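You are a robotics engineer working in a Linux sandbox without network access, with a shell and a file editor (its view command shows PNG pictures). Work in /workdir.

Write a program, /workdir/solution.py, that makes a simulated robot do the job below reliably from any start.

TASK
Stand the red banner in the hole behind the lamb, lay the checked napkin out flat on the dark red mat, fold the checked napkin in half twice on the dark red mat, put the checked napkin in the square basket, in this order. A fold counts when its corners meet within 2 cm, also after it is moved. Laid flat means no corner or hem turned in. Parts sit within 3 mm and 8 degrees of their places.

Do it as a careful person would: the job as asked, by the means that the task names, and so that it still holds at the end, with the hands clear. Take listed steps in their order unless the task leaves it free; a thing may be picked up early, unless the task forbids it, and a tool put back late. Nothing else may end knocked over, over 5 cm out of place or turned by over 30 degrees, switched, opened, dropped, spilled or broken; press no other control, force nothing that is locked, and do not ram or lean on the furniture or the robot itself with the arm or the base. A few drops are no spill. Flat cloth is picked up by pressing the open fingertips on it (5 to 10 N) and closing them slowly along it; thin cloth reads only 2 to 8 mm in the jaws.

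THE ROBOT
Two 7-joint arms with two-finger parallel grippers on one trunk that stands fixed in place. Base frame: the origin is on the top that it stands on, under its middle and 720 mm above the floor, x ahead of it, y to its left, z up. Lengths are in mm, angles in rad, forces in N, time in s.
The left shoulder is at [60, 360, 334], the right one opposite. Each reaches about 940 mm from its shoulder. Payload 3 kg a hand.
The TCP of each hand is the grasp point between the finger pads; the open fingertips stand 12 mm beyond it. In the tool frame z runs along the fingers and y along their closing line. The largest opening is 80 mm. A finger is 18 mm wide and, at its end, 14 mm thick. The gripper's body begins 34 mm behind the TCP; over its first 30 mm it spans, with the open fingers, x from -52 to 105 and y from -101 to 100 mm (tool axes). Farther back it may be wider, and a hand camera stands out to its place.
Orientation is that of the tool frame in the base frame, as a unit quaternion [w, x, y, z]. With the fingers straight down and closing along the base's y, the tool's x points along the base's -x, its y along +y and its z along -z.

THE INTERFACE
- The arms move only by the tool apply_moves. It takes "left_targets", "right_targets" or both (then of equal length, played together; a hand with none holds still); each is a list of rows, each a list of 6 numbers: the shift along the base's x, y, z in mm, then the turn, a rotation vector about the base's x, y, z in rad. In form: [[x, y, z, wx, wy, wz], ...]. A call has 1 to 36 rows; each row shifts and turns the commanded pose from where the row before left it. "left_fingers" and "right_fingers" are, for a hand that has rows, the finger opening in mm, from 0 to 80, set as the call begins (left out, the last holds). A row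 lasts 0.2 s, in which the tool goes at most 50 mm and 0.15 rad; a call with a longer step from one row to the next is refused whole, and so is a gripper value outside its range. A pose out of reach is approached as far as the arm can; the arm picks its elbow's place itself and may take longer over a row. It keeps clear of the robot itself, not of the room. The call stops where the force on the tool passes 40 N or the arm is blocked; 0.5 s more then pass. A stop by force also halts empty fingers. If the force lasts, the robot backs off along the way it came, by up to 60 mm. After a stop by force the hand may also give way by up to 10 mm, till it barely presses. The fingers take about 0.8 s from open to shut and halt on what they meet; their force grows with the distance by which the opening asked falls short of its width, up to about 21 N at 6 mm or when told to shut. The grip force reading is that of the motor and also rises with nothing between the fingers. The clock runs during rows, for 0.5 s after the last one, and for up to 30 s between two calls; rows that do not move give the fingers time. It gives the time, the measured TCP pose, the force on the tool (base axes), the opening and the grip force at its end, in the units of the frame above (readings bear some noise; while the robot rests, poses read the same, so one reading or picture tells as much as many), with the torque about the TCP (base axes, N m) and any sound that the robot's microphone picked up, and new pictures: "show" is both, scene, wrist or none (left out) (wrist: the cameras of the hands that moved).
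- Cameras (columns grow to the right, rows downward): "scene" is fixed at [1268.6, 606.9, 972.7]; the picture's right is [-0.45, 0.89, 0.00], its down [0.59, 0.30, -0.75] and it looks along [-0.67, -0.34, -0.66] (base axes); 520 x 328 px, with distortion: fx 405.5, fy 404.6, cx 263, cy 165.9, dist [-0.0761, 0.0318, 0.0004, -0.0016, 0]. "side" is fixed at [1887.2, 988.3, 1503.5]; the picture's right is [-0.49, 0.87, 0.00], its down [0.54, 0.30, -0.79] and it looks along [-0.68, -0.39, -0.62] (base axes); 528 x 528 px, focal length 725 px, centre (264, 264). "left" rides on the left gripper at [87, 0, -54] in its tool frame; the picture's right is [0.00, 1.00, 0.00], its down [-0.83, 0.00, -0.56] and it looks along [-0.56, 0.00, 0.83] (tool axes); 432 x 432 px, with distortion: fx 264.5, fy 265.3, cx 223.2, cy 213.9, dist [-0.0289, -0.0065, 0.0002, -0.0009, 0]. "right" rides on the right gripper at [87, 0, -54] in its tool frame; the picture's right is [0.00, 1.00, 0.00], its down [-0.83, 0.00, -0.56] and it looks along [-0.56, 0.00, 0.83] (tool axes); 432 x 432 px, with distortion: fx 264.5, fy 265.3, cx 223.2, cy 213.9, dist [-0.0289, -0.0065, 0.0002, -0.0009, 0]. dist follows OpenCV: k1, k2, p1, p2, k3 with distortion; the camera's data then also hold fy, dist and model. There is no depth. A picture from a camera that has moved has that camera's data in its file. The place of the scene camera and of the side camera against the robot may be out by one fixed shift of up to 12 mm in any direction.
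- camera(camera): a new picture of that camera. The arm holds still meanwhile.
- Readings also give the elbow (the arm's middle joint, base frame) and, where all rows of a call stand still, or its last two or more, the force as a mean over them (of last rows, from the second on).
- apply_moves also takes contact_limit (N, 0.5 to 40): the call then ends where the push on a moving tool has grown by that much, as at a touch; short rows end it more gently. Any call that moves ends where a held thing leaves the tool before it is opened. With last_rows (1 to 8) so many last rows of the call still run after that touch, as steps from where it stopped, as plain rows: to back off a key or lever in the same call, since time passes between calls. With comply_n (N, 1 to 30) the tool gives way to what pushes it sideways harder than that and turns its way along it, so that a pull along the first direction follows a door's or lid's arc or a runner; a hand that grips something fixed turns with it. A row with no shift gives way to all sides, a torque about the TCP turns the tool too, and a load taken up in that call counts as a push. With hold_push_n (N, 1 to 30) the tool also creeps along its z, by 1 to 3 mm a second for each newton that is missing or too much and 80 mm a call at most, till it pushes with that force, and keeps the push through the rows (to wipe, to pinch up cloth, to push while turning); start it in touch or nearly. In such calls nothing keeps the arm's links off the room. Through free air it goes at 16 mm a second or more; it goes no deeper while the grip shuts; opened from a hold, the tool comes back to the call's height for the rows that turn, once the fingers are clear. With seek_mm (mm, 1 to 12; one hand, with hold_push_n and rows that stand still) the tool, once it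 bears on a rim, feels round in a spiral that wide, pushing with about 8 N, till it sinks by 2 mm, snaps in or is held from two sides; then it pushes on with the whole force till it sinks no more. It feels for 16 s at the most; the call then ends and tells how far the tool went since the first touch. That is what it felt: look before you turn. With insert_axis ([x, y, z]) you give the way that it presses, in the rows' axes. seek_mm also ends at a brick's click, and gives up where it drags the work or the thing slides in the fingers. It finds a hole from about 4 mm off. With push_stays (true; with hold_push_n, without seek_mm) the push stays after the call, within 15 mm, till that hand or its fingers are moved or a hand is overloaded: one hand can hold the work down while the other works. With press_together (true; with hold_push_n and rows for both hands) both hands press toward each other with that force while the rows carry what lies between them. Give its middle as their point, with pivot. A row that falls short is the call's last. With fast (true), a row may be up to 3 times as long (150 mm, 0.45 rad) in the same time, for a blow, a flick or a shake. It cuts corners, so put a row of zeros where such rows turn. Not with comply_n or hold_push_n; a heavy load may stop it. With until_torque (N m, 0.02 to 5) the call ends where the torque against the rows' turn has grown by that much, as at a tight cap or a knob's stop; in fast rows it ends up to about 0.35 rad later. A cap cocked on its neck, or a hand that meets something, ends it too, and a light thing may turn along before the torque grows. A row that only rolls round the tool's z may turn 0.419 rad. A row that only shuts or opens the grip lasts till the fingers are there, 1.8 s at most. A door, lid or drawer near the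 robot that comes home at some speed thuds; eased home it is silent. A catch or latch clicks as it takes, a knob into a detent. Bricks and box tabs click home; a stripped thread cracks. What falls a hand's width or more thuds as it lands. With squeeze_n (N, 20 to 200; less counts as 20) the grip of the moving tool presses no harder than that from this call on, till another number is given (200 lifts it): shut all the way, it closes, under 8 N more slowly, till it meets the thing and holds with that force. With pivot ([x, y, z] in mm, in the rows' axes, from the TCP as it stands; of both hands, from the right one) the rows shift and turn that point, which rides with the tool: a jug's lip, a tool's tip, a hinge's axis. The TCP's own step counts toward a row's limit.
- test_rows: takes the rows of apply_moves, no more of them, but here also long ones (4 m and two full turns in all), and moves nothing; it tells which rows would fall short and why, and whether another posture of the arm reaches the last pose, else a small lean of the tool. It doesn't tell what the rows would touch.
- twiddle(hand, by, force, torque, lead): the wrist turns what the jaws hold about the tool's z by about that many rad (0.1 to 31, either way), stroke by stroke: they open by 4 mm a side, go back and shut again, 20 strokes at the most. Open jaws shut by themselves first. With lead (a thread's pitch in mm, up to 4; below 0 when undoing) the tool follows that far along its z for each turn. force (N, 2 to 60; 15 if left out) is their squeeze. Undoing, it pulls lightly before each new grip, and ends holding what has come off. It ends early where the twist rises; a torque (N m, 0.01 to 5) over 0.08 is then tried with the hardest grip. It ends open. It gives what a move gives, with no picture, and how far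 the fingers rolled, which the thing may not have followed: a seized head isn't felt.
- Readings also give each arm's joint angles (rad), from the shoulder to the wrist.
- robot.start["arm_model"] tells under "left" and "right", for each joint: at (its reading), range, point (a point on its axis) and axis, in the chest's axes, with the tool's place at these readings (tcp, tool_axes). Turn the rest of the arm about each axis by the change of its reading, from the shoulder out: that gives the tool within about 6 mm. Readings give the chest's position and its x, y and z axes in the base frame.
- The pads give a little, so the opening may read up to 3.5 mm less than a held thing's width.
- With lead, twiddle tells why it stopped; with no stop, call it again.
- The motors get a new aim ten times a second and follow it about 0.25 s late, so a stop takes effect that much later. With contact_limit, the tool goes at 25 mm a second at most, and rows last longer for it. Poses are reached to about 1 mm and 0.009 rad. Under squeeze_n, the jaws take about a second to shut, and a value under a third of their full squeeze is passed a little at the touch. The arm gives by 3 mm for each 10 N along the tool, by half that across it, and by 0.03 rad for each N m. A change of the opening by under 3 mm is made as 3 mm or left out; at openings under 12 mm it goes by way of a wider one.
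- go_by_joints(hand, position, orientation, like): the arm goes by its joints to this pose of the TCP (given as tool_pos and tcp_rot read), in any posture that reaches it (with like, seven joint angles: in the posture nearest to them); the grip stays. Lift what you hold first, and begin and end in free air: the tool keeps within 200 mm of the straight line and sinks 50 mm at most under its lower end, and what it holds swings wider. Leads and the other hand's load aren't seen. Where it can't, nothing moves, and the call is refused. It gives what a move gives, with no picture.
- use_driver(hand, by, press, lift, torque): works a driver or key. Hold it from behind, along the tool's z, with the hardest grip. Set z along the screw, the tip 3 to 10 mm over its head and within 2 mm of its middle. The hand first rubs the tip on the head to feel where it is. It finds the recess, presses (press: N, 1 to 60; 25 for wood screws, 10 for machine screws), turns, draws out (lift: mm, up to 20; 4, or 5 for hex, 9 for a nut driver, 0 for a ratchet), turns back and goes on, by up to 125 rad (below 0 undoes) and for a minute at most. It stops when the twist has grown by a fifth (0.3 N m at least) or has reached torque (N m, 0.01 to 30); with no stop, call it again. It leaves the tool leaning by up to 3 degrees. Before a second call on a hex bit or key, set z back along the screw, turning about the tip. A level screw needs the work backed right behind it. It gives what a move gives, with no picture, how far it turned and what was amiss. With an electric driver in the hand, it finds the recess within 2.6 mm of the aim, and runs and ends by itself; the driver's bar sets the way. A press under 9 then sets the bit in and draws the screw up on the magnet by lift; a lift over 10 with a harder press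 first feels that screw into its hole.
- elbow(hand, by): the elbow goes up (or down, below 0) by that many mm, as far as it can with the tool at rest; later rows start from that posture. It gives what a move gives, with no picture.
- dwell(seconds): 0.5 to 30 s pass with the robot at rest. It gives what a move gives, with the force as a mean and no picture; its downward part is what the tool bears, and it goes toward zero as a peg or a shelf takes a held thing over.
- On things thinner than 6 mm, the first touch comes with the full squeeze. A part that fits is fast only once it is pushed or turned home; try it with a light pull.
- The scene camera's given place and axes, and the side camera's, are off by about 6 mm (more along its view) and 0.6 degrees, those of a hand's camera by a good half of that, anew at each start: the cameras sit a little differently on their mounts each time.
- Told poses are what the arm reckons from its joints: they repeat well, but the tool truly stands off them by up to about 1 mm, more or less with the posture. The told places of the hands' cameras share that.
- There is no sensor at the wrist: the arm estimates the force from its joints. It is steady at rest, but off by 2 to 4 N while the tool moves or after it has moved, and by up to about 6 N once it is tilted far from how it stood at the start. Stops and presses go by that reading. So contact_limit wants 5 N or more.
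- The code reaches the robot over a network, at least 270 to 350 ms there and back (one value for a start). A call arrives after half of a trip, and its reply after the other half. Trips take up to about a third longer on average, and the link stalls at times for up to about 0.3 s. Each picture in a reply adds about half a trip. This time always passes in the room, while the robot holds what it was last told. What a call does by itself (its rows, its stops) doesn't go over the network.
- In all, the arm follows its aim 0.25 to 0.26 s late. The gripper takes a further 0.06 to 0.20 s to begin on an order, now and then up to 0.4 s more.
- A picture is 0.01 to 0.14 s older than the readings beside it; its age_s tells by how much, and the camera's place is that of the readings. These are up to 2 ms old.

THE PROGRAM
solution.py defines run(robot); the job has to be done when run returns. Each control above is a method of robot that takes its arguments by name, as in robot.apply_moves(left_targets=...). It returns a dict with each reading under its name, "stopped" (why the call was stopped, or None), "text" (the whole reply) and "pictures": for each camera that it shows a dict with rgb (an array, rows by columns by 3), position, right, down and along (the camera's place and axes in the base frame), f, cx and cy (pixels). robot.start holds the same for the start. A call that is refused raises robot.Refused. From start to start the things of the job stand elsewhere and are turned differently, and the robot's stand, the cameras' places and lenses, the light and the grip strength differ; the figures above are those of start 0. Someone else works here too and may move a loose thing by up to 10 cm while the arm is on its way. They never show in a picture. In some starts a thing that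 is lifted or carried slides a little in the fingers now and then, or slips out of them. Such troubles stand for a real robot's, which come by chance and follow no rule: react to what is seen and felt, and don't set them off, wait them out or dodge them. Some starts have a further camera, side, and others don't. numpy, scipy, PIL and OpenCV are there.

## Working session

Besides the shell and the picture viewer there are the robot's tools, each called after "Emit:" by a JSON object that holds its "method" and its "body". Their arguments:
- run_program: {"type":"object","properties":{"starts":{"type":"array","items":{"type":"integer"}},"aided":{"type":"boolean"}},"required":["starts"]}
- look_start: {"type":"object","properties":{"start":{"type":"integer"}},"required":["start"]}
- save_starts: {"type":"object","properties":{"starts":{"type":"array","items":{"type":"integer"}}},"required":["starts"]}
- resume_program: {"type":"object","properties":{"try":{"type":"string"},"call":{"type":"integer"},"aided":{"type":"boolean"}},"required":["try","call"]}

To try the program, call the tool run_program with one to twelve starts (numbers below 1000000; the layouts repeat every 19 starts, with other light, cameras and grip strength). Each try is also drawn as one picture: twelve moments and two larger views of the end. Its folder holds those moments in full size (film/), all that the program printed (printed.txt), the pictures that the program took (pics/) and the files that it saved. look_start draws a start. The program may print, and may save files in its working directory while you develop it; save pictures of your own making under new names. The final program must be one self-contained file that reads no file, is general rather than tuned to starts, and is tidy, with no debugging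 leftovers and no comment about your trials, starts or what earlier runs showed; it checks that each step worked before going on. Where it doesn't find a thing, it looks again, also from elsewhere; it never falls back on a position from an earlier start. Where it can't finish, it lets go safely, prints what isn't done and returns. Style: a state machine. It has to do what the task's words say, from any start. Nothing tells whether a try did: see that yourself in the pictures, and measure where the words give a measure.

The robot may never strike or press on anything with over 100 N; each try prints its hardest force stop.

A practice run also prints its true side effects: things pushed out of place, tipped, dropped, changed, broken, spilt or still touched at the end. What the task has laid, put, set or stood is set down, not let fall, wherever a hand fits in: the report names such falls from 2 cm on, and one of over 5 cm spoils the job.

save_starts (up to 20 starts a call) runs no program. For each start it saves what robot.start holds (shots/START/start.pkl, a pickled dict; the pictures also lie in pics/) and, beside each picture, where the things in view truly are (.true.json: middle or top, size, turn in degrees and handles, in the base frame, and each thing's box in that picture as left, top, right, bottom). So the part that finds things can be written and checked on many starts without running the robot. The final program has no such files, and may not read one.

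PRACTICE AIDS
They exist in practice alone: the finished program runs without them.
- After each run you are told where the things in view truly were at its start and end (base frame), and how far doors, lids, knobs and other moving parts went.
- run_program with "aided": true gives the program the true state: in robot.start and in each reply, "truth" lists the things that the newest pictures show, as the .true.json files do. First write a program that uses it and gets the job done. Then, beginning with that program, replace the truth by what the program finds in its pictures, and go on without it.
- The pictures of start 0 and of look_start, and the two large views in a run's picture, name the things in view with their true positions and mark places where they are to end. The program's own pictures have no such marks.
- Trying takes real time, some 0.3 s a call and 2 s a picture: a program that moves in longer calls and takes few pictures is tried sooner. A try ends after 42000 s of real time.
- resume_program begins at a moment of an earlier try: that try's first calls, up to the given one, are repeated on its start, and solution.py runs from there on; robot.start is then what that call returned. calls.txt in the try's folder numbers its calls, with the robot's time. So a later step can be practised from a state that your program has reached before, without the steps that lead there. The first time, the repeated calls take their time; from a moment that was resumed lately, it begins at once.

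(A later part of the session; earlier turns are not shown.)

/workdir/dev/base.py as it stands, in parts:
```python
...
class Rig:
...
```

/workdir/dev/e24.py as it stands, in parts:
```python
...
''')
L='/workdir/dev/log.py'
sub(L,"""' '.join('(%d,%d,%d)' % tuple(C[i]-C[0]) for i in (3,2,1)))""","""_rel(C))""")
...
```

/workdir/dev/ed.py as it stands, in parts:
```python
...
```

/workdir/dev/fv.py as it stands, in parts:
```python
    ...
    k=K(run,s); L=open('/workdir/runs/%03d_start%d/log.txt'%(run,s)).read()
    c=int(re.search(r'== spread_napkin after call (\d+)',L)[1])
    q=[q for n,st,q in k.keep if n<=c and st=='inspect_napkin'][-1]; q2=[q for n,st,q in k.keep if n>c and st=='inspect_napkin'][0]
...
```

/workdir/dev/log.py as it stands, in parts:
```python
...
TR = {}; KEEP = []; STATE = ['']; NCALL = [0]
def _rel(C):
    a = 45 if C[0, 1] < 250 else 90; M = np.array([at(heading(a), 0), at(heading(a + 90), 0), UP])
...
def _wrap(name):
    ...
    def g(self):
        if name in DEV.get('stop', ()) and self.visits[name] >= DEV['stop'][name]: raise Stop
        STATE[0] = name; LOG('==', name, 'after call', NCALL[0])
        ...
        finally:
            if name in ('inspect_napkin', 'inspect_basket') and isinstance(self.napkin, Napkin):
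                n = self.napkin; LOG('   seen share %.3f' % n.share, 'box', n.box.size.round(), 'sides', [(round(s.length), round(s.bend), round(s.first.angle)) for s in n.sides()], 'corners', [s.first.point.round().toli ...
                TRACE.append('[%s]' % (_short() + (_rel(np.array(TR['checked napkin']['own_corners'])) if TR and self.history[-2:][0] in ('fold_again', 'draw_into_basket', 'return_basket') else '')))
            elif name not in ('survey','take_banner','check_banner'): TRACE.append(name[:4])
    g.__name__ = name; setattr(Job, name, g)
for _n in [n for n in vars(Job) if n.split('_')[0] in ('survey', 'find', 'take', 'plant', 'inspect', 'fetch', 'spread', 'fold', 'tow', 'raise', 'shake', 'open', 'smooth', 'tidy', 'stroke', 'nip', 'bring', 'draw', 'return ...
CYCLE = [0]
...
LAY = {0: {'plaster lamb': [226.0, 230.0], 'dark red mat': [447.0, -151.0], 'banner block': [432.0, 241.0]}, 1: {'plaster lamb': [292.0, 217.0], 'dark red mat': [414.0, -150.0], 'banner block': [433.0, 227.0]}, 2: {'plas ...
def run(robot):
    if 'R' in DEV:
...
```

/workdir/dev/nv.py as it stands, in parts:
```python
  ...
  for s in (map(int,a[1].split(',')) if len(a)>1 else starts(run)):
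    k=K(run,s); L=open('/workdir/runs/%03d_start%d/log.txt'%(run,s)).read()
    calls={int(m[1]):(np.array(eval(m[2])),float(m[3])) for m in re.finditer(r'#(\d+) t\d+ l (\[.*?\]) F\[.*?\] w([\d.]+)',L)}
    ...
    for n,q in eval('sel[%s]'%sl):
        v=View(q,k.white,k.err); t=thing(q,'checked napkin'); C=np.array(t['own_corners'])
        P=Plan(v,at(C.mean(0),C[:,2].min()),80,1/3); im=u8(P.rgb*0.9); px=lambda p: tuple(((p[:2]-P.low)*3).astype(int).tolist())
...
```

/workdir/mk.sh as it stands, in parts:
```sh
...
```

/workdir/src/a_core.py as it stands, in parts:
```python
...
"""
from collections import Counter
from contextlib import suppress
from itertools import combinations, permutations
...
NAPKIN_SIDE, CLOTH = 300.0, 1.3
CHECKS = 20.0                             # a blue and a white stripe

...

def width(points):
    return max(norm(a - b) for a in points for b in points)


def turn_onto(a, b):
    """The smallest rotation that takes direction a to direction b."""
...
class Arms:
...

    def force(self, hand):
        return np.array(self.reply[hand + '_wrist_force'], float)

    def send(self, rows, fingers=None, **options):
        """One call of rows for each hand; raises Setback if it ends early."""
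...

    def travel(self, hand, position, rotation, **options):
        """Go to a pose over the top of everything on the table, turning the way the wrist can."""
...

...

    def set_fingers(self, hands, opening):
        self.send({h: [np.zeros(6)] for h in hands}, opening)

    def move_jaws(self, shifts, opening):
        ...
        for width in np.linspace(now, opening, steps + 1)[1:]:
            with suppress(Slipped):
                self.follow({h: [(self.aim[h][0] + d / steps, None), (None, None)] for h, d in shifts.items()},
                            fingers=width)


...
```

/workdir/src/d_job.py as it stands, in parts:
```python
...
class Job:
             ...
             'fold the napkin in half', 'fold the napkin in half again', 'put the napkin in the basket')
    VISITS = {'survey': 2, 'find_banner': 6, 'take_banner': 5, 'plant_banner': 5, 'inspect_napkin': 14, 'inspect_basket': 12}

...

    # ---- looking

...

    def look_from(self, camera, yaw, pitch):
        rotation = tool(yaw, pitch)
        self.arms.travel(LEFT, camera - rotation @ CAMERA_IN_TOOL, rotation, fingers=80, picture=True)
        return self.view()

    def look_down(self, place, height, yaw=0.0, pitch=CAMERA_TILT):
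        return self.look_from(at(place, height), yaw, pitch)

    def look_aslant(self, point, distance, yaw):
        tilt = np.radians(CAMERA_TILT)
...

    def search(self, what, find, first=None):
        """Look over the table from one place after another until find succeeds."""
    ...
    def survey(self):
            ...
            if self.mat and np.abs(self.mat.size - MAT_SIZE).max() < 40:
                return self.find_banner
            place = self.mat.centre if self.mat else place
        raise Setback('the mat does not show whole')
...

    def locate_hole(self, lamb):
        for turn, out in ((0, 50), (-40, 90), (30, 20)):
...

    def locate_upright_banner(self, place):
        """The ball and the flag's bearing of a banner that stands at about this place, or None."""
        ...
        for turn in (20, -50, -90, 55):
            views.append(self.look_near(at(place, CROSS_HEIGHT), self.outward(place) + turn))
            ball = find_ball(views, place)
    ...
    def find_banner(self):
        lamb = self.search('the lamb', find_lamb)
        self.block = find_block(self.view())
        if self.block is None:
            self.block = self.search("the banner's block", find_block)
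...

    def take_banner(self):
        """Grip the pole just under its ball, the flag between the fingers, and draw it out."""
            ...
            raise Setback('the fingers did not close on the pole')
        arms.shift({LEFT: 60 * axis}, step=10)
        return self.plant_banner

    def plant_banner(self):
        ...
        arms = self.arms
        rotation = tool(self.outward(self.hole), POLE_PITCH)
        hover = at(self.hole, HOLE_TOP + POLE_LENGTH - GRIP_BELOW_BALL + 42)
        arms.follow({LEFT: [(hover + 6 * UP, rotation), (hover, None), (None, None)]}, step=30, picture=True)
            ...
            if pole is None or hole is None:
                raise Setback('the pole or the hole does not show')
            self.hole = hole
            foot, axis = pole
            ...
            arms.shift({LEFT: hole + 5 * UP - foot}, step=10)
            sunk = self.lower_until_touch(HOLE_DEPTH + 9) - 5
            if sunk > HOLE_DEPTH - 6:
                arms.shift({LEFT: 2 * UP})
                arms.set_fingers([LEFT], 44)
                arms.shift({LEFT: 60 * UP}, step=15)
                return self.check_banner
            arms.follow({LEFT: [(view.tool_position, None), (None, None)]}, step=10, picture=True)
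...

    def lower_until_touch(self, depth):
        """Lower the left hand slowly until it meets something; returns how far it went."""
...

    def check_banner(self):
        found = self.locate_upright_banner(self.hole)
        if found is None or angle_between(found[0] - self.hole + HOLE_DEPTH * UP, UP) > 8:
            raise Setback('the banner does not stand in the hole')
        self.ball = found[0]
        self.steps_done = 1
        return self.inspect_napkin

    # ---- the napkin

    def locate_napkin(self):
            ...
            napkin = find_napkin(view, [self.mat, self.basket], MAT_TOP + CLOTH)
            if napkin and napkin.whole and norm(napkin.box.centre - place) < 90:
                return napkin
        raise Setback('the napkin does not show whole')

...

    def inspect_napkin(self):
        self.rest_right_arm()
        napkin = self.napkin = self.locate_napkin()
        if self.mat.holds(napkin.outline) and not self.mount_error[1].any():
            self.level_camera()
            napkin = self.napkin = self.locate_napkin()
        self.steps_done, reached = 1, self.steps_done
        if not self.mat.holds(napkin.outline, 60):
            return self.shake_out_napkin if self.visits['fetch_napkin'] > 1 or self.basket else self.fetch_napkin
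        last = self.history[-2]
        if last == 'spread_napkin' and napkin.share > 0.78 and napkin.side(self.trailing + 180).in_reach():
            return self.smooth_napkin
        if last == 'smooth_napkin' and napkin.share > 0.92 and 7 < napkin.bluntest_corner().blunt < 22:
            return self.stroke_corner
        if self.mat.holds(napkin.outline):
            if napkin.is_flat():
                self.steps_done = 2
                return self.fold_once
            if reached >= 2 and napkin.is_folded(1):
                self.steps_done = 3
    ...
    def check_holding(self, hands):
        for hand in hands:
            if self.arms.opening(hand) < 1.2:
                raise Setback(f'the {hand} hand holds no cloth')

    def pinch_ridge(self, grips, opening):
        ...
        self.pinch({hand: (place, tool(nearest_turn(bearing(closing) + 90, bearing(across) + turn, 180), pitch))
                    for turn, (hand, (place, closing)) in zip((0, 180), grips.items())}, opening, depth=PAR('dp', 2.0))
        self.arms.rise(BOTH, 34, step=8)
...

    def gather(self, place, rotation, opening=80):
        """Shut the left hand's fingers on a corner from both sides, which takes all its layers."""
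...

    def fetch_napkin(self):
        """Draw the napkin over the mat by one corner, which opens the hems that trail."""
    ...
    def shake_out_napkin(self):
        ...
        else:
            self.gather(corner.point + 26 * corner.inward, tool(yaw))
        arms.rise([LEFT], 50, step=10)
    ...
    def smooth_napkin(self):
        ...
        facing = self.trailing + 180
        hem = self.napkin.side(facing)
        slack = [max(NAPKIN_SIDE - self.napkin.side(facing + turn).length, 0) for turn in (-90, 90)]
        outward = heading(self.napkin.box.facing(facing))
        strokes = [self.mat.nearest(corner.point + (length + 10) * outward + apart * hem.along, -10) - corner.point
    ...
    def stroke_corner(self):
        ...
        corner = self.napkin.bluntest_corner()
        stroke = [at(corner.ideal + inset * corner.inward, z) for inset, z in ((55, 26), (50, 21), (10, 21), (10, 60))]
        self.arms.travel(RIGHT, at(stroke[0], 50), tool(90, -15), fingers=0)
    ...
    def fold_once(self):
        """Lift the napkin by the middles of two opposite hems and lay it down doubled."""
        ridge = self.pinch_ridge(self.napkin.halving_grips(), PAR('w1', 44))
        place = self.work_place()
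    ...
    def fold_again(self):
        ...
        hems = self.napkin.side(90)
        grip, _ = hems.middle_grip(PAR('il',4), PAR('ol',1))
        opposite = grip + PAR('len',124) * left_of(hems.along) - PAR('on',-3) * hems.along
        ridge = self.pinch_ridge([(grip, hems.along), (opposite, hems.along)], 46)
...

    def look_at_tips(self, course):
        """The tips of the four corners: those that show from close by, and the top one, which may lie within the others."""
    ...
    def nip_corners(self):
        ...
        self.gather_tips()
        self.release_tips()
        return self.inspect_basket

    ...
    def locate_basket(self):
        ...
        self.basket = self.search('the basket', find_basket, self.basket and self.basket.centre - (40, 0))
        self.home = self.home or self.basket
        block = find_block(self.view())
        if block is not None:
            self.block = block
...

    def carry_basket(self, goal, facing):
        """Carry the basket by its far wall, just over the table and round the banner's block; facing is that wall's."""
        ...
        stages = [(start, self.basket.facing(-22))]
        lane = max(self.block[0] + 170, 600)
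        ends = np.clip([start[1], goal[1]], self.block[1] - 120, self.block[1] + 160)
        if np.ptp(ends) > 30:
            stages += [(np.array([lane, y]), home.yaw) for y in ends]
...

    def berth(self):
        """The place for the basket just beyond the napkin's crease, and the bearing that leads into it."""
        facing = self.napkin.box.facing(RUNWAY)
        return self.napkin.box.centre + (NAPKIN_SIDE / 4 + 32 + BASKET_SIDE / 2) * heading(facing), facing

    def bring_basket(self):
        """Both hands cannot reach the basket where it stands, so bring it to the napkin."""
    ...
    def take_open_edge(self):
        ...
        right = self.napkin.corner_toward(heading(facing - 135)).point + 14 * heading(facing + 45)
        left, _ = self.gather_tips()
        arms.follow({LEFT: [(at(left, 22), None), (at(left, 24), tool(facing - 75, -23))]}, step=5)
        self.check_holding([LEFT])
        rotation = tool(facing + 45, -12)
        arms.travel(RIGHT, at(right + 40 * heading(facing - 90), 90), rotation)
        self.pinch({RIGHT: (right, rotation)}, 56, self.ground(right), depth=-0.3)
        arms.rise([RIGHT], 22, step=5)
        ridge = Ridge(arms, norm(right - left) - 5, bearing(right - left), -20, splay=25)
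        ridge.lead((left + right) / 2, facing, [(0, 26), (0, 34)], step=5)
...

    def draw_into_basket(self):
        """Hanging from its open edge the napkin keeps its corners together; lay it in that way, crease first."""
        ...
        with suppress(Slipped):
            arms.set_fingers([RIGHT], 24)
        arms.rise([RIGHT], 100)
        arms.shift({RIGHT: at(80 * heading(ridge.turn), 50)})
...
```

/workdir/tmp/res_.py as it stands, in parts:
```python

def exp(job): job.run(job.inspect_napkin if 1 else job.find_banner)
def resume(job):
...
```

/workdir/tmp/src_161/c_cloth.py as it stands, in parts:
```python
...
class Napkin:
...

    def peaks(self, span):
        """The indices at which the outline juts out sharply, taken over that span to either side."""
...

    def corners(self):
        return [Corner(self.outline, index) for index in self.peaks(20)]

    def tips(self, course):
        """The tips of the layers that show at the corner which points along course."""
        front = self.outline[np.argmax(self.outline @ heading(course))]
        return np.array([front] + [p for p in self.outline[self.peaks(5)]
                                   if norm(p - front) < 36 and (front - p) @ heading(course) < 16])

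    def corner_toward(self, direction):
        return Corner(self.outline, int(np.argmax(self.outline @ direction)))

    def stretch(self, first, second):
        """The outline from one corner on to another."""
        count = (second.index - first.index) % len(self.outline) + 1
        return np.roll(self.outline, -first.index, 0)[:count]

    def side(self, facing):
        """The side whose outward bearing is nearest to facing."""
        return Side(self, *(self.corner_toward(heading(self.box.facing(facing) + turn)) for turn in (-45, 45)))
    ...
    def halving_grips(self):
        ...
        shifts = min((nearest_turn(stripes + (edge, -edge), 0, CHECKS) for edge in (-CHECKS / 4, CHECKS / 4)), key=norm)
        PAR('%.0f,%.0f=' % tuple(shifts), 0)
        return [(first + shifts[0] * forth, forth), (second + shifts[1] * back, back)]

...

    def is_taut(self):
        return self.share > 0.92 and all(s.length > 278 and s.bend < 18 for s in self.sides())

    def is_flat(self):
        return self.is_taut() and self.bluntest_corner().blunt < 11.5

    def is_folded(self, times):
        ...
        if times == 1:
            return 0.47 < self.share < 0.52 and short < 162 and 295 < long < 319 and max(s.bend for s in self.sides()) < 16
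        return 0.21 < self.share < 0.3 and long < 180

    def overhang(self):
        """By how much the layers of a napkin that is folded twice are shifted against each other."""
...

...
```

View /workdir/tmp/m.png

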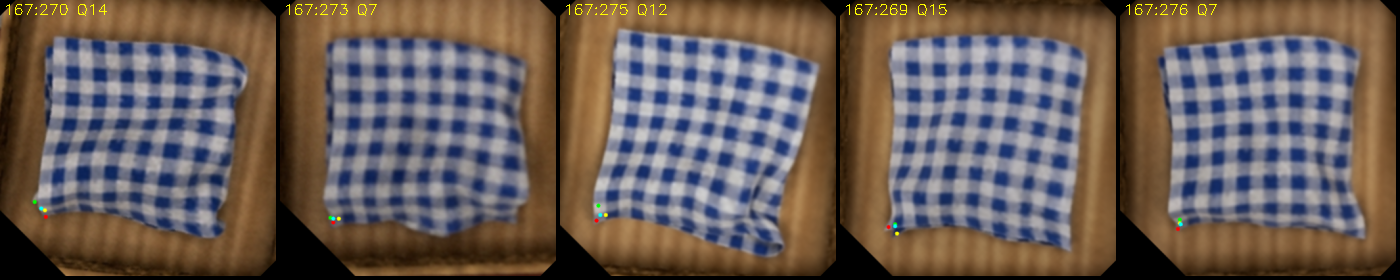

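```bash
cd /workdir/dev; cat > sv.py <<'EOF'
# sv.py size RUN:starts: the napkin after the first spread
from k import *
import re
ims=[]; S=int(sys.argv[1])
for a in sys.argv[2:]:
  a=a.split(':'); run=int(a[0])
  for s in (map(int,a[1].split(',')) if len(a)>1 else starts(run)):
    k=K(run,s); L=open('/workdir/runs/%03d_start%d/log.txt'%(run,s)).read()
    c=int(re.search(r'== spread_napkin after call (\d+)',L)[1])
    q=[q for n,st,q in k.keep if n>c and st=='inspect_napkin'][0]
    v=View(q,k.white,k.err); t=thing(q,'checked napkin'); C=np.array(t['own_corners']); N=find_napkin(v,[k.mat],5.3)
    print(s,'top',t['top_z'],'share %.3f'%N.share,[(round(x.length),round(x.bend),round(x.first.blunt)) for x in N.sides()])
    P=Plan(v,at(t['centre'],6),180,1); im=u8(P.rgb*0.9)
    im=cv2.resize(np.ascontiguousarray(im.transpose(1,0,2)),(S,S),interpolation=cv2.INTER_AREA)
    cv2.putText(im,'%d top %d'%(s,t['top_z']),(3,14),0,0.5,(0,255,255),1); ims.append(im)
sheet(ims,1400//(S+4))
EOF
python3 sv.py 229 167:271,275,276 161:267 148:253,257
```

```text
271 top 19.0 share 0.945 [(295, 18, 5), (297, 9, 6), (301, 7, 4), (295, 8, 1)]
275 top 21.0 share 0.938 [(295, 19, 5), (296, 10, 5), (300, 8, 5), (295, 9, 3)]
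276 top 11.0 share 0.958 [(296, 10, 4), (298, 11, 3), (299, 7, 5), (296, 9, 1)]
267 top 20.0 share 0.937 [(293, 22, 5), (299, 10, 5), (299, 6, 4), (297, 8, 2)]
253 top 20.0 share 0.950 [(295, 19, 6), (299, 9, 6), (302, 7, 4), (298, 8, 1)]
257 top 18.0 share 0.942 [(298, 9, 4), (282, 21, 5), (269, 15, 18), (293, 9, 3)]
```

View /workdir/tmp/m.png

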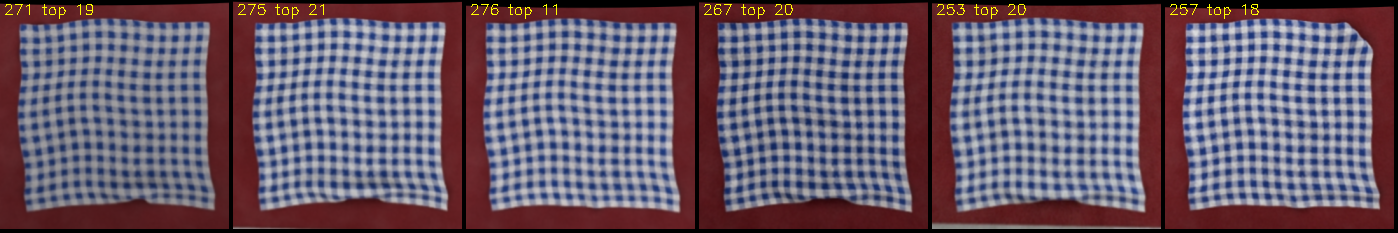

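```bash
cd /workdir; for f in runs/*/log.txt; do awk -v f=${f#runs/} '/^== /{st=$2} /left the tool/{print substr(f,1,13), st, $0}' $f; done | sed 's/stopped in row/row/; s/: the held thing.*//; s/F\[[^]]*\]//' | cut -c1-130 | grep -vE "spread|fold|draw_|nip" | tail -30; cat runs/070_start500*/printed.txt | cut -c1-150 | head -30
```

```text
032_start113/ carry_to_basket   #7 t238 l [538.5, -98.0, 20.4]  w11.5 row 2 (left hand)
044_start114/ inspect_napkin   #7 t302 l [539.7, -20.8, 19.1]  w11.7 row 2 (left hand)
075_start129/ shake_out_napkin   #113 t364 l [329.7, -125.3, 39.9]  w0.0 row 3 (left hand)
101_start193/ shake_out_napkin   #157 t487 l [612.3, -35.1, 135.0]  w0.0 row 4 (left hand)
110_start197/ take_crease   #26 t344 l [437.6, 10.2, 20.9]  w13.8 j0.4 | r [531.4, -69.4, 21.0] F[3, 1, 0] w12.1 j-0.4 row 2 (left
112_start212/ return_basket   #139 t451 l [558.2, 412.7, 65.3]  w0.0 j0.1 row 36 (left hand)
112_start212/ return_basket   #151 t483 l [550.2, 404.1, 63.3]  w0.0 j0.2 row 11 (left hand)
112_start212/ return_basket   #161 t508 l [567.1, 429.9, 58.4]  w0.0 j0.2 row 6 (left hand)
112_start214/ bring_basket   #90 t304 l [635.0, 410.8, 63.0]  w0.0 j-0.0 row 14 (left hand)
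130_start226/ bring_basket   #91 t288 l [518.7, 404.1, 56.9]  w0.0 j-0.1 row 12 (left hand)
130_start226/ return_basket   #135 t422 l [698.8, 53.6, 58.4]  w0.0 j0.4 row 14 (left hand)
134_start234/ bring_basket   #127 t405 l [710.1, -14.4, 58.0]  w0.0 j-0.2 row 12 (left hand)
136_start238/ return_basket   #138 t438 l [537.6, -35.7, 70.5]  w0.0 j0.4 row 20 (left hand)
137_start249/ bring_basket   #91 t290 l [486.5, 407.0, 56.6]  w0.0 j0.0 row 11 (left hand)
137_start249/ bring_basket   #101 t318 l [637.2, 402.8, 56.9]  w0.0 j0.2 row 19 (left hand)
137_start249/ bring_basket   #111 t344 l [609.9, 396.3, 57.4]  w0.0 j0.3 row 10 (left hand)
161_start262/ bring_basket   #98 t329 l [581.6, 404.4, 57.0]  w0.0 j-0.1 row 16 (left hand)
161_start262/ bring_basket   #108 t356 l [622.8, 403.8, 57.2]  w0.0 j-0.1 row 14 (left hand)
167_start271/ return_basket   #134 t425 l [586.2, 411.0, 57.2]  w0.0 j-0.5 row 7 (left hand)
spread_napkin: the left hand fell short of its aim
spread_napkin: the left hand fell short of its aim
Giving up: spread_napkin does not succeed.
Not done: lay the napkin out flat on the mat.
Not done: fold the napkin in half.
Not done: fold the napkin in half again.
Not done: put the napkin in the basket.
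find plan [] fetc [] spre [] fold [] fold [] spre [] spre [] t=317 real 689
find plan [] fetc [] spre [] fold [] fold [] tow_ [] t=291 real 663
find plan [] fetc [] spre [] fold [] fold [] tow_ [] t=303 real 739
find plan [] fetc [] spre [] fold [] fold [] tow_ [] t=294 real 709
find plan [] fetc [] spre [] fold [] fold [] tow_ [] t=300 real 675
find plan [] fetc [] spre [] fold [] fold [] tow_ [] t=300 real 705
find plan [] fetc [] spre [] fold [] fold [] tow_ [] t=293 real 689
find plan [] fetc [] spre [] fold [] fold [] tow_ [] t=298 real 720
```

```bash
cd /workdir/dev; cat > t13.py <<'EOF'
from k import *
out=[]
for d in sorted(glob.glob('/workdir/runs/*_start*')):
    run=int(d.split('/')[-1][:3]); s=int(d.split('start')[1])
    if run<int(sys.argv[1]) or not os.path.exists(d+'/keep.pkl'): continue
    k=K(run,s); last=None; first=True
    for n,st,q in k.keep:
        if 'left' not in q['pictures'] or not 145<q['pictures']['left']['position'][2]<155 or 'bann' in st or st=='x': continue
        t=thing(q,'checked napkin')
        if not t: continue
        C=np.array(t['own_corners'])
        if last is not None and np.abs(C-last).max()<2: continue
        last=C; v=View(q,k.white,k.err); course=bearing(v.tool_rotation[:,0]); b=C[0,0]>450
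        big=Box(np.array([[0,-900],[900,-900],[900,900],[0,900.]]))
        N=find_napkin(v,[big],6.6+5*b,120,0.5)
        if N is None: continue
        a,sd=(N.outline@np.array([heading(course),heading(course+90)]).T).T
        w=[np.ptp(sd[a>a.max()-x])-2*x for x in (10,15,20)]
        out.append((round(width(C[:,:2])),'%d/%d%s:%d|%d,%d,%d'%(width(C[:,:2]),width(C),'b' if b else 'F' if first and n>50 else 'm',width(N.tips(course)),*w))); first=False
print('  '.join(x for _,x in sorted(out)))
EOF
python3 t13.py 137
```

```text
6/7b:0|0,0,0  7/7b:0|-3,-3,-3  7/8m:0|-3,-3,0  7/8m:0|-1,-2,-1  8/15b:9|0,3,4  8/24m:0|3,2,2  8/24m:0|3,3,2  9/9b:0|-3,-1,0  9/9m:11|2,0,-2  10/10m:0|-1,-3,-2  10/10m:12|1,0,-1  10/11b:12|0,-4,-4  10/11m:2|0,0,2  11/12b:0|-2,-3,-5  11/13b:10|-2,-6,-3  12/13b:0|0,-3,-4  12/13m:0|3,0,0  12/13m:0|4,4,5  12/15b:12|5,3,3  13/13b:0|-1,-9,-12  13/13b:0|1,0,0  13/13m:15|3,-1,1  13/13m:9|3,4,7  13/13m:9|3,5,6  13/14b:13|7,4,3  14/14b:14|4,0,-5  14/15m:0|1,0,2  14/16m:14|7,6,5  14/14b:0|5,5,3  14/16m:0|-1,-4,-4  15/15b:11|2,0,0  15/16b:0|-1,-2,-2  15/16b:0|-3,-6,-6  15/16b:10|6,5,7  15/21b:9|9,7,7  16/18b:9|0,-4,-6  16/16F:0|1,0,0  16/16F:12|12,11,9  16/16b:14|0,-3,-7  17/17F:0|6,5,4  17/17m:16|12,12,13  17/17b:0|1,1,0  17/18F:9|11,10,7  18/18F:19|14,12,9  18/18b:17|3,1,-1  18/18m:15|8,6,6  18/18b:0|5,3,0  18/18b:0|8,5,2  18/18b:20|4,0,-1  18/19b:0|4,1,0  19/19b:0|6,3,1  19/19b:18|6,4,1  19/24b:0|-1,-4,-6  19/19F:0|13,10,8  20/20F:0|0,0,0  21/21F:20|16,15,12  21/21F:21|17,14,12  21/21F:22|16,14,13  21/21b:0|-2,-5,-7  21/21b:0|0,0,-2  21/21b:0|0,2,0  21/21b:22|7,5,2  21/21m:16|13,10,11  21/22b:22|13,10,6  22/22F:12|13,10,7  22/22F:10|13,11,9  22/23b:0|3,1,0  22/23m:14|11,8,6  23/23F:23|12,10,8  23/24b:19|-4,-1,-3  23/26b:0|1,1,2  24/24F:23|19,17,15  24/24F:24|15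,12,10  24/24F:24|17,14,12  24/24F:9|14,12,10  24/24b:18|3,-2,-5  24/24F:24|17,14,11  25/25F:25|15,11,9  25/25F:26|17,15,12  25/27F:25|13,11,8  26/26F:25|20,17,14  26/26b:0|0,2,0  26/26b:0|0,2,0  26/26b:26|0,1,0  26/27b:24|11,8,5  26/28b:23|-1,0,-1  26/30F:19|8,6,5  27/27F:27|19,16,13  27/27b:0|0,1,-1  27/34F:0|1,13,13  27/37F:27|13,11,8  28/28b:0|6,6,5  29/29b:18|2,9,7  29/29b:28|-2,3,1  29/29b:31|18,14,11  30/30b:11|6,12,10  30/30F:30|21,19,16  31/31F:27|17,14,11  32/32F:33|21,17,15  34/34F:34|27,25,22  35/36F:0|11,11,9  36/36b:0|-2,-4,-6  37/37F:0|2,2,0  38/38b:34|-3,-7,9  38/38b:27|17,19,15  40/40b:29|1,16,13  44/44F:0|2,0,0  44/44b:26|25,21,17  44/44b:26|26,21,18  48/48b:0|0,0,0  65/65F:0|1,1,0  66/69m:10|0,-3,0  69/70b:0|1,3,5
```

```bash
cd /workdir; cp -r src tmp/src_167; cat > dev/e41.py <<'EOF'
from ed import *
# ---- core
sub(A, '''def width(points):
    return max(norm(a - b) for a in points for b in points)


''', '')
sub(A, '''    def force(self, hand):
        return np.array(self.reply[hand + '_wrist_force'], float)

''', '''    def holds(self, hand):
        return 1.2 < self.opening(hand) < 12

''')
sub(A, '''    def travel(self, hand''', '''    def lower_until_touch(self, hands, depth):
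        """Lower the hands slowly until they meet something; returns how far they went."""
        aim, top = dict(self.aim), self.position(hands[0])[2]
        with suppress(Setback):
            self.send({h: [-depth / 30 * np.r_[UP, 0, 0, 0]] * 30 for h in hands}, contact_limit=7)
        self.aim.update({h: (at(aim[h][0], self.position(h)[2]), aim[h][1]) for h in hands})
        return top - self.position(hands[0])[2]

    def travel(self, hand''')
sub(A, '''        self.send({h: [np.zeros(6)] for h in hands}, opening)
''', '''        with suppress(Slipped):
            self.send({h: [np.zeros(6)] for h in hands}, opening)
''')
# ---- cloth
span(C, '    def peaks(self, span):', '    def corner_toward', '''    def corners(self):
        """The places at which the outline juts out sharply."""
        ahead, behind = (np.roll(self.outline, shift, 0) - self.outline for shift in (-20, 20))
        angle = np.degrees(np.arctan2(*behind.T[::-1]) - np.arctan2(*ahead.T[::-1])) % 360
        sharpest = angle == ndimage.minimum_filter1d(angle, 41, mode='wrap')
        return [Corner(self.outline, index) for index in np.flatnonzero(sharpest & (angle < 130))]

    def nose(self, course, depth):
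        """The middle and the width of the outline at a depth behind its foremost point along course."""
        axes = np.array([heading(course), heading(course + 90)])
        ahead, aside = (self.outline @ axes.T).T
        aside = aside[ahead > ahead.max() - depth]
        return (ahead.max() - depth, (aside.min() + aside.max()) / 2) @ axes, np.ptp(aside)

    def corner_gap(self, course):
        """About how far apart the stacked corners lie that point along course: fanned out, they make a broad nose."""
        return self.nose(course, 10)[1] - 11

''')
sub(C, "        PAR('%.0f,%.0f=' % tuple(shifts), 0)\n", '')
span(C, '    def overhang(self):', '    def is_packet', '')
sub(C, '''    def is_taut(self):
        return self.share > 0.92 and all(s.length > 278 and s.bend < 18 for s in self.sides())

    def is_flat(self):
        return self.is_taut() and self.bluntest_corner().blunt < 11.5
''', '''    def slack(self, facing):
        """By how much the two hems that run toward facing fall short of their length."""
        return [max(NAPKIN_SIDE - self.side(facing + turn).length, 0) for turn in (-90, 90)]

    def is_flat(self):
        straight = all(side.length > 278 and side.bend < 18 for side in self.sides())
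        return straight and self.share > 0.92 and self.bluntest_corner().blunt < 11.5
''')
sub(C, '''            return 0.47 < self.share < 0.52 and short < 162 and 295 < long < 319 and max(s.bend for s in self.sides()) < 16
''', '''            straight = all(side.bend < 16 for side in self.sides())
            return straight and 0.47 < self.share < 0.52 and short < 162 and 295 < long < 319
''')
# ---- job
span(D, "    VISITS = {", "    # ---- looking", '''    CHECKPOINTS = ('survey', 'seek_hole', 'check_banner', 'inspect_napkin', 'check_corners', 'inspect_basket',
                   'check_basket')
    VISITS = {'survey': 3, 'inspect_napkin': 16, 'check_corners': 12, 'nip_corners': 8, 'inspect_basket': 12,
              'check_basket': 10}

    def __init__(self, robot):
        self.arms = Arms(robot)
        self.white = np.ones(3)               # the table's colour in this light
        self.mount_error = np.zeros((2, 3))   # the camera's shift and tilt on the hand
        self.mat = self.basket = self.home = self.napkin = None
        self.hole = self.block = self.ball = self.flag = self.over_block = None
        self.trailing = 0.0                   # the bearing of the napkin's side that was last dragged open
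        self.gap = 0.0                        # between the folded napkin's corners
        self.steps_done = 0
        self.given_up = False
        self.history = ['start']

    def run(self):
        self.given_up = not self.work_from(self.survey)
        if self.given_up and self.home:
            self.history.clear()
            self.work_from(self.check_basket)
        with suppress(Setback):
            self.arms.travel(LEFT, REST[LEFT], tool())
        undone = list(self.STEPS[self.steps_done:])
        undone += ["make the napkin's corners meet"] * (self.gap > CORNERS_MEET)
        undone += ['put the basket back in its place'] * self.basket_is_away()
        print('\\n'.join(f'Not done: {step}.' for step in undone) or 'The job is done.')

    def work_from(self, state):
        """Run the states to their end, or return False. After a setback, go back to the latest checkpoint."""
        checkpoint, setbacks = state, 0
        while state:
            name = state.__name__
            self.history.append(name)
            if self.history.count(name) > self.VISITS.get(name, 6) or setbacks > 3:
                print(f'Giving up: {name} does not succeed.')
                self.let_go()
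                return False
            if name in self.CHECKPOINTS:
                checkpoint = state
            try:
                state, setbacks = state(), 0
            except Setback as setback:
                print(f'{name}: {setback}')
                self.let_go()
                state, setbacks = checkpoint, setbacks + 1
        return True

    def let_go(self):
        """Set down what the hands hold, the banner in its block, and take them clear."""
        arms = self.arms
        holding = list(filter(arms.holds, BOTH))
        if holding and self.over_block:
            with suppress(Setback):
                arms.travel(LEFT, *self.over_block)
        height = min((arms.position(hand)[2] for hand in holding), default=0)
        if height > 30:
            arms.lower_until_touch(holding, height - 24)
        for opening, height in ((30, 90), (80, TRAVEL_Z)):
            with suppress(Setback):
                arms.set_fingers(BOTH, opening)
            with suppress(Setback):
                arms.rise(BOTH, height)
        for hand in BOTH:
            arms.untwist(hand)

''')
span(D, "    def look_from(self", "    def search(", '''    def look_from(self, camera, yaw, pitch):
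        rotation, fingers = tool(yaw, pitch), None if self.arms.holds(LEFT) else 80
        self.arms.travel(LEFT, camera - rotation @ CAMERA_IN_TOOL, rotation, fingers=fingers, picture=True)
        return self.view()

    def look_down(self, place, height, yaw=0.0, pitch=CAMERA_TILT):
        return self.look_from(at(place, height), yaw, pitch)

''')
sub(D, '''                return self.find_banner
            place = self.mat''', '''                return self.seek_hole
            place = self.mat''')
span(D, "    def locate_hole(self", "    def locate_upright_banner", '')
span(D, "            views.append(self.look_near(", "    def take_banner", '''            yaw = self.outward(place) + turn + 8 * self.history[:-1].count(self.history[-1])
            views.append(self.look_from(at(place[:2] - 90 * heading(yaw), CROSS_HEIGHT + 180), yaw, 15))
            ball = find_ball(views, place)
            flag = None if ball is None else find_flag(views, ball)
            if flag is not None:
                return ball, flag
        return None

    def seek_hole(self):
        """Find the lamb from above, then the hole behind it from nearer by."""
        lamb = self.search('the lamb', find_lamb)
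        self.block = find_block(self.view())
        yaw = self.outward(lamb)
        for turn, out in ((0, 50), (-40, 90), (30, 20)):
            self.hole = find_hole(self.look_down(lamb + out * heading(yaw), 295, yaw + turn))
            if self.hole is not None:
                return self.plant_banner if self.arms.holds(LEFT) else self.seek_banner
        raise Setback('the hole behind the lamb is not to be seen')

    def seek_banner(self):
        """Find the banner in its block, and which way its flag points."""
        if self.block is None:
            self.block = self.search("the banner's block", find_block)
        found = self.locate_upright_banner(self.block)
        if found is None:
            raise Setback('the banner does not stand in its block')
        self.ball, self.flag = found
        return self.take_banner

''')
sub(D, '''        arms.shift({LEFT: 60 * axis}, step=10)
''', '''        self.over_block = arms.aim[LEFT][0] + 60 * UP, rotation
        arms.shift({LEFT: 60 * axis}, step=10)
''')
sub(D, '''        rotation = tool(self.outward(self.hole), POLE_PITCH)
''', '''        rotation = tool(self.outward(self.hole) - 8 * self.history[:-1].count('plant_banner'), POLE_PITCH)
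''')
sub(D, '''                raise Setback('the pole or the hole does not show')
''', '''                return self.seek_hole
''')
sub(D, '''self.lower_until_touch(HOLE_DEPTH + 9) - 5''', '''arms.lower_until_touch([LEFT], HOLE_DEPTH + 9) - 5''')
sub(D, '''                arms.set_fingers([LEFT], 44)
                arms.shift''', '''                arms.set_fingers([LEFT], 44)
                self.over_block = None
                arms.shift''')
span(D, "    def lower_until_touch", "    # ---- the napkin", '''    def check_banner(self):
        """See that the banner's ball stands straight over the hole."""
        found = self.locate_upright_banner(self.hole)
        if found is None or angle_between(found[0] - self.hole + HOLE_DEPTH * UP, UP) > 8:
            raise Setback('the banner does not stand in the hole')
        self.steps_done = 1
        return self.inspect_napkin

''')
span(D, "    def inspect_napkin(self):", "        if self.mat.holds(napkin.outline):\n", '''    def inspect_napkin(self):
        """Tell from the napkin's outline what it needs next."""
        self.rest_right_arm()
        napkin = self.locate_napkin()
        if self.mat.holds(napkin.outline) and not self.mount_error[1].any():
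            self.level_camera()
            napkin = self.locate_napkin()
        self.steps_done, reached = 1, self.steps_done
        if not self.mat.holds(napkin.outline, 60):
            fetch = self.history.count('fetch_napkin') < 2 and not self.basket
            return self.fetch_napkin if fetch else self.shake_out_napkin
        last, hem = self.history[-2], napkin.side(self.trailing + 180)
        if last in ('spread_napkin', 'smooth_napkin') and napkin.share > 0.78:
            loose = hem.bend > 13 or max(napkin.slack(hem.facing)) > 12
            if last == 'spread_napkin' and loose and hem.in_reach():
                return self.smooth_napkin
            if napkin.share > 0.92 and 7 < napkin.bluntest_corner().blunt < 28:
                return self.stroke_corner
''')
sub(D, '''            if napkin and napkin.whole and norm(napkin.box.centre - place) < 90:
''', '''            if napkin and napkin.whole and norm(napkin.box.centre - place) < 90:
                self.napkin = napkin
''')
sub(D, "            if self.arms.opening(hand) < 1.2:\n", "            if not self.arms.holds(hand):\n")
sub(D, ", opening, depth=PAR('dp', 2.0))", ", opening)")
span(D, "    def gather(self", "    def fetch_napkin", '''    def gather(self, hand, place, rotation, opening):
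        """Shut the fingers on a corner from both sides, just clear of the ground, which takes all its layers."""
        self.pinch({hand: (place, rotation)}, opening, self.ground(place), -0.3 if can_press(hand, place) else -0.8)

''')
sub(D, "self.gather(corner.point + 26 * corner.inward, tool(yaw))", "self.gather(LEFT, corner.point + 26 * corner.inward, tool(yaw), 80)")
sub(D, '''        hem = self.napkin.side(facing)
        slack = [max(NAPKIN_SIDE - self.napkin.side(facing + turn).length, 0) for turn in (-90, 90)]
''', '''        hem, slack = self.napkin.side(facing), self.napkin.slack(facing)
''')
span(D, "        stroke = [at(corner.ideal", "        return self.inspect_napkin", '''        path = (60, 50), (60, 26), (55, 20), (12, 20), (12, 18.5), (12, 18.5), (12, 60)
        stroke = [at(corner.ideal + inset * corner.inward, z) for inset, z in path]
        self.arms.travel(RIGHT, stroke[0], tool(90), fingers=0)
        self.arms.follow({RIGHT: [(point, None) for point in stroke]}, step=4)
''')
sub(D, "PAR('w1', 44)", "44")
sub(D, "PAR('il',4), PAR('ol',1)", "4, 1")
sub(D, "PAR('len',124) * left_of(hems.along) - PAR('on',-3) * hems.along", "124 * left_of(hems.along) + 3 * hems.along")
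span(D, "    def look_at_tips", "    def carry_basket", '''    def look_at_corners(self):
        """The outline of the four stacked corners from close by, and the bearing along which they point."""
        course = self.napkin.box.facing(RUNWAY) + 135
        place = self.napkin.corner_toward(heading(course)).point
        view = self.look_from(at(place, 150), course + 180, 20)
        close = find_napkin(view, [self.mat, self.basket], self.ground(place) + 2 * CLOTH, 120, 0.5)
        if close is None or norm(close.nose(course, 10)[0] - place) > 35:
            raise Setback("the napkin's corners are not where they were")
        return close, course

    def gather_corners(self):
        """Shut the left hand on the tips of the four corners and lift them just off the ground."""
        close, course = self.look_at_corners()
        middle, width = close.nose(course, 19)
        half = np.clip(width + 12, 46, 78) / 2
        pads = [middle + 9 * heading(course) + half * heading(course + turn) for turn in (90, -90)]
        if self.basket and self.basket.holds(middle):
            pads = [self.basket.nearest(pad, -26) for pad in pads]
        place, across = np.mean(pads, 0), pads[0] - pads[1]
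        self.gather(LEFT, place, tool(bearing(across) + 90, 5), norm(across))
        self.arms.shift({LEFT: 4 * UP}, step=2)
        return place

    def release_corners(self):
        self.arms.set_fingers([LEFT], 28)
        self.arms.rise([LEFT], 55, step=15)

    def nip_corners(self):
        """Push the tips of the four corners onto one another."""
        self.gather_corners()
        self.release_corners()
        return self.check_corners

    def check_corners(self):
        """See whether the four corners meet, on the mat or in the basket."""
        self.rest_right_arm()
        if self.locate_napkin().is_packet():
            close, course = self.look_at_corners()
            self.gap = float(close.corner_gap(course))
            if self.gap > CORNERS_MEET - 3.5 and self.history[-6:].count('nip_corners') < 3:
                return self.nip_corners
        return self.inspect_basket

    # ---- the basket

    def locate_basket(self):
        self.rest_right_arm()
        self.basket = self.search('the basket', find_basket, self.basket and self.basket.centre - (40, 0))
        self.home = self.home or self.basket
        return self.basket

    def basket_is_away(self):
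        return self.home is not None and norm(self.basket.centre - self.home.centre) > 25

    def berth(self):
        """The place for the basket just beyond the napkin's crease, and the bearing that leads into it."""
        facing = self.napkin.box.facing(RUNWAY)
        return self.napkin.box.centre + (NAPKIN_SIDE / 4 + 32 + BASKET_SIDE / 2) * heading(facing), facing

    def inspect_basket(self):
        """See how the basket stands to the folded napkin."""
        basket, napkin = self.locate_basket(), self.locate_napkin()
        if basket.holds(napkin.outline) or not napkin.is_packet():
            return self.check_basket
        goal, facing = self.berth()
        ready = norm(basket.centre - goal) < 25 and abs(basket.facing(facing) - facing) < 12
        return self.lay_in_basket if ready or basket.holds(napkin.box.centre, 70) else self.bring_basket

''')
span(D, "    def berth(self):\n        \"\"\"The place for the basket just beyond the napkin's crease, and the bearing that leads into it.\"\"\"\n        facing = self.napkin.box.facing(RUNWAY)\n        return self.napkin.box.centre + (NAPKIN_SIDE / 4 + 32 + BASKET_SIDE / 2) * heading(facing), facing\n\n    def bring", "    def bring_basket", '')
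sub(D, '''        lane = max(self.block[0] + 170, 600)
        ends = np.clip([start[1], goal[1]], self.block[1] - 120, self.block[1] + 160)
''', '''        lane = max(self.block[0] + 170, 600)
        ends = np.clip([start[1], goal[1]], self.block[1] - 120, self.block[1] + 160)
''')
sub(D, '''        self.block = find_block(self.view())
        yaw = self.outward(lamb)''', '''        self.notice_block()
        yaw = self.outward(lamb)''')
sub(D, '''        self.home = self.home or self.basket
''', '''        self.home = self.home or self.basket
        self.notice_block()
''')
sub(D, '''    def seek_hole(self):''', '''    def notice_block(self):
        block = find_block(self.view())
        if block is not None:
            self.block = block

    def seek_hole(self):''')
sub(D, '''        left, _ = self.gather_tips()
        arms.follow({LEFT: [(at(left, 22), None), (at(left, 24), tool(facing - 75, -23))]}, step=5)
''', '''        left = self.gather_corners()
        arms.go(LEFT, at(left, self.ground(left) + 20), tool(facing - 75, -23))
''')
sub(D, '''        self.pinch({RIGHT: (right, rotation)}, 56, self.ground(right), depth=-0.3)
        arms.rise([RIGHT], 22, step=5)
''', '''        self.gather(RIGHT, right, rotation, 56)
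        arms.shift({RIGHT: 4 * UP})
''')
sub(D, "    def draw_into_basket", "    def lay_in_basket")
sub(D, '''        with suppress(Slipped):
            arms.set_fingers([RIGHT], 24)
''', '''        arms.set_fingers([RIGHT], 24)
''')
span(D, "        self.release_tips()\n        self.napkin = (basket", "def run(robot)", '''        self.release_corners()
        self.napkin = (basket.centre, BASKET_SIDE)
        return self.check_corners

    def return_basket(self):
        """Put the basket back where it stood."""
        self.carry_basket(self.home.centre, self.home.yaw)
        return self.check_basket

    def check_basket(self):
        """See that the basket is back in its place with the folded napkin in it."""
        basket = self.locate_basket()
        if self.basket_is_away():
            return self.return_basket
        self.napkin = (basket.centre, BASKET_SIDE)
        napkin = self.locate_napkin()
        if napkin.is_packet() and basket.holds(napkin.outline, 10):
            self.steps_done = 5
            return None
        return None if self.given_up else self.inspect_napkin


''')
sub(A, "CHECKS = 20.0 ", "CORNERS_MEET = 20.0\nCHECKS = 20.0 ")
sub(A, "from collections import Counter\n", "")
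# ---- dev log
L = '/workdir/dev/log.py'
sub(L, "self.visits[name] >= DEV", "self.history.count(name) >= DEV")
sub(L, "if name in ('inspect_napkin', 'inspect_basket') and isinstance", "if name in ('inspect_napkin', 'check_corners', 'check_basket') and isinstance")
sub(L, "('fold_again', 'draw_into_basket', 'return_basket') else '')))", "('fold_again', 'return_basket') else '') + (' g%d' % self.gap if name == 'check_corners' else '')))")
sub(L, "elif name not in ('survey','take_banner','check_banner')", "elif name not in ('survey','take_banner','check_banner','seek_banner','inspect_basket','take_open_edge')")
sub(L, "('survey', 'find', 'take',", "('survey', 'seek', 'take',")
sub(L, "n in ('check_banner', 'check_basket')", "n in ('check_banner', 'check_basket', 'check_corners', 'lay_in_basket')")
sub(L, "def _rel(C):", "def width(points): return max(norm(a - b) for a in points for b in points)\ndef _rel(C):")
EOF
cd dev; PYTHONPATH=. python3 e41.py; cd ..; grep -n "PAR\|_short\|visits\|self.napkin = self.locate" src/*.py; cat src/[a-z]_*.py > tmp/final.py; python3 -m pyflakes tmp/final.py; awk 'length>120{print FILENAME": "FNR}' src/*.py; ./mk.sh "{'stop':{'shake_out_napkin':1,'open_napkin':1,'spread_napkin':3,'lay_in_basket':3}}"
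```

```text
src/a_core.py:24:PADS_APART = 89.0
src/b_vision.py:204:    far = np.linalg.lstsq(np.c_[-first, second], [0, PADS_APART, 0], rcond=None)[0]
src/d_job.py: 93
src/d_job.py: 303
src/d_job.py: 417
python3.13: No module named pyflakes
```

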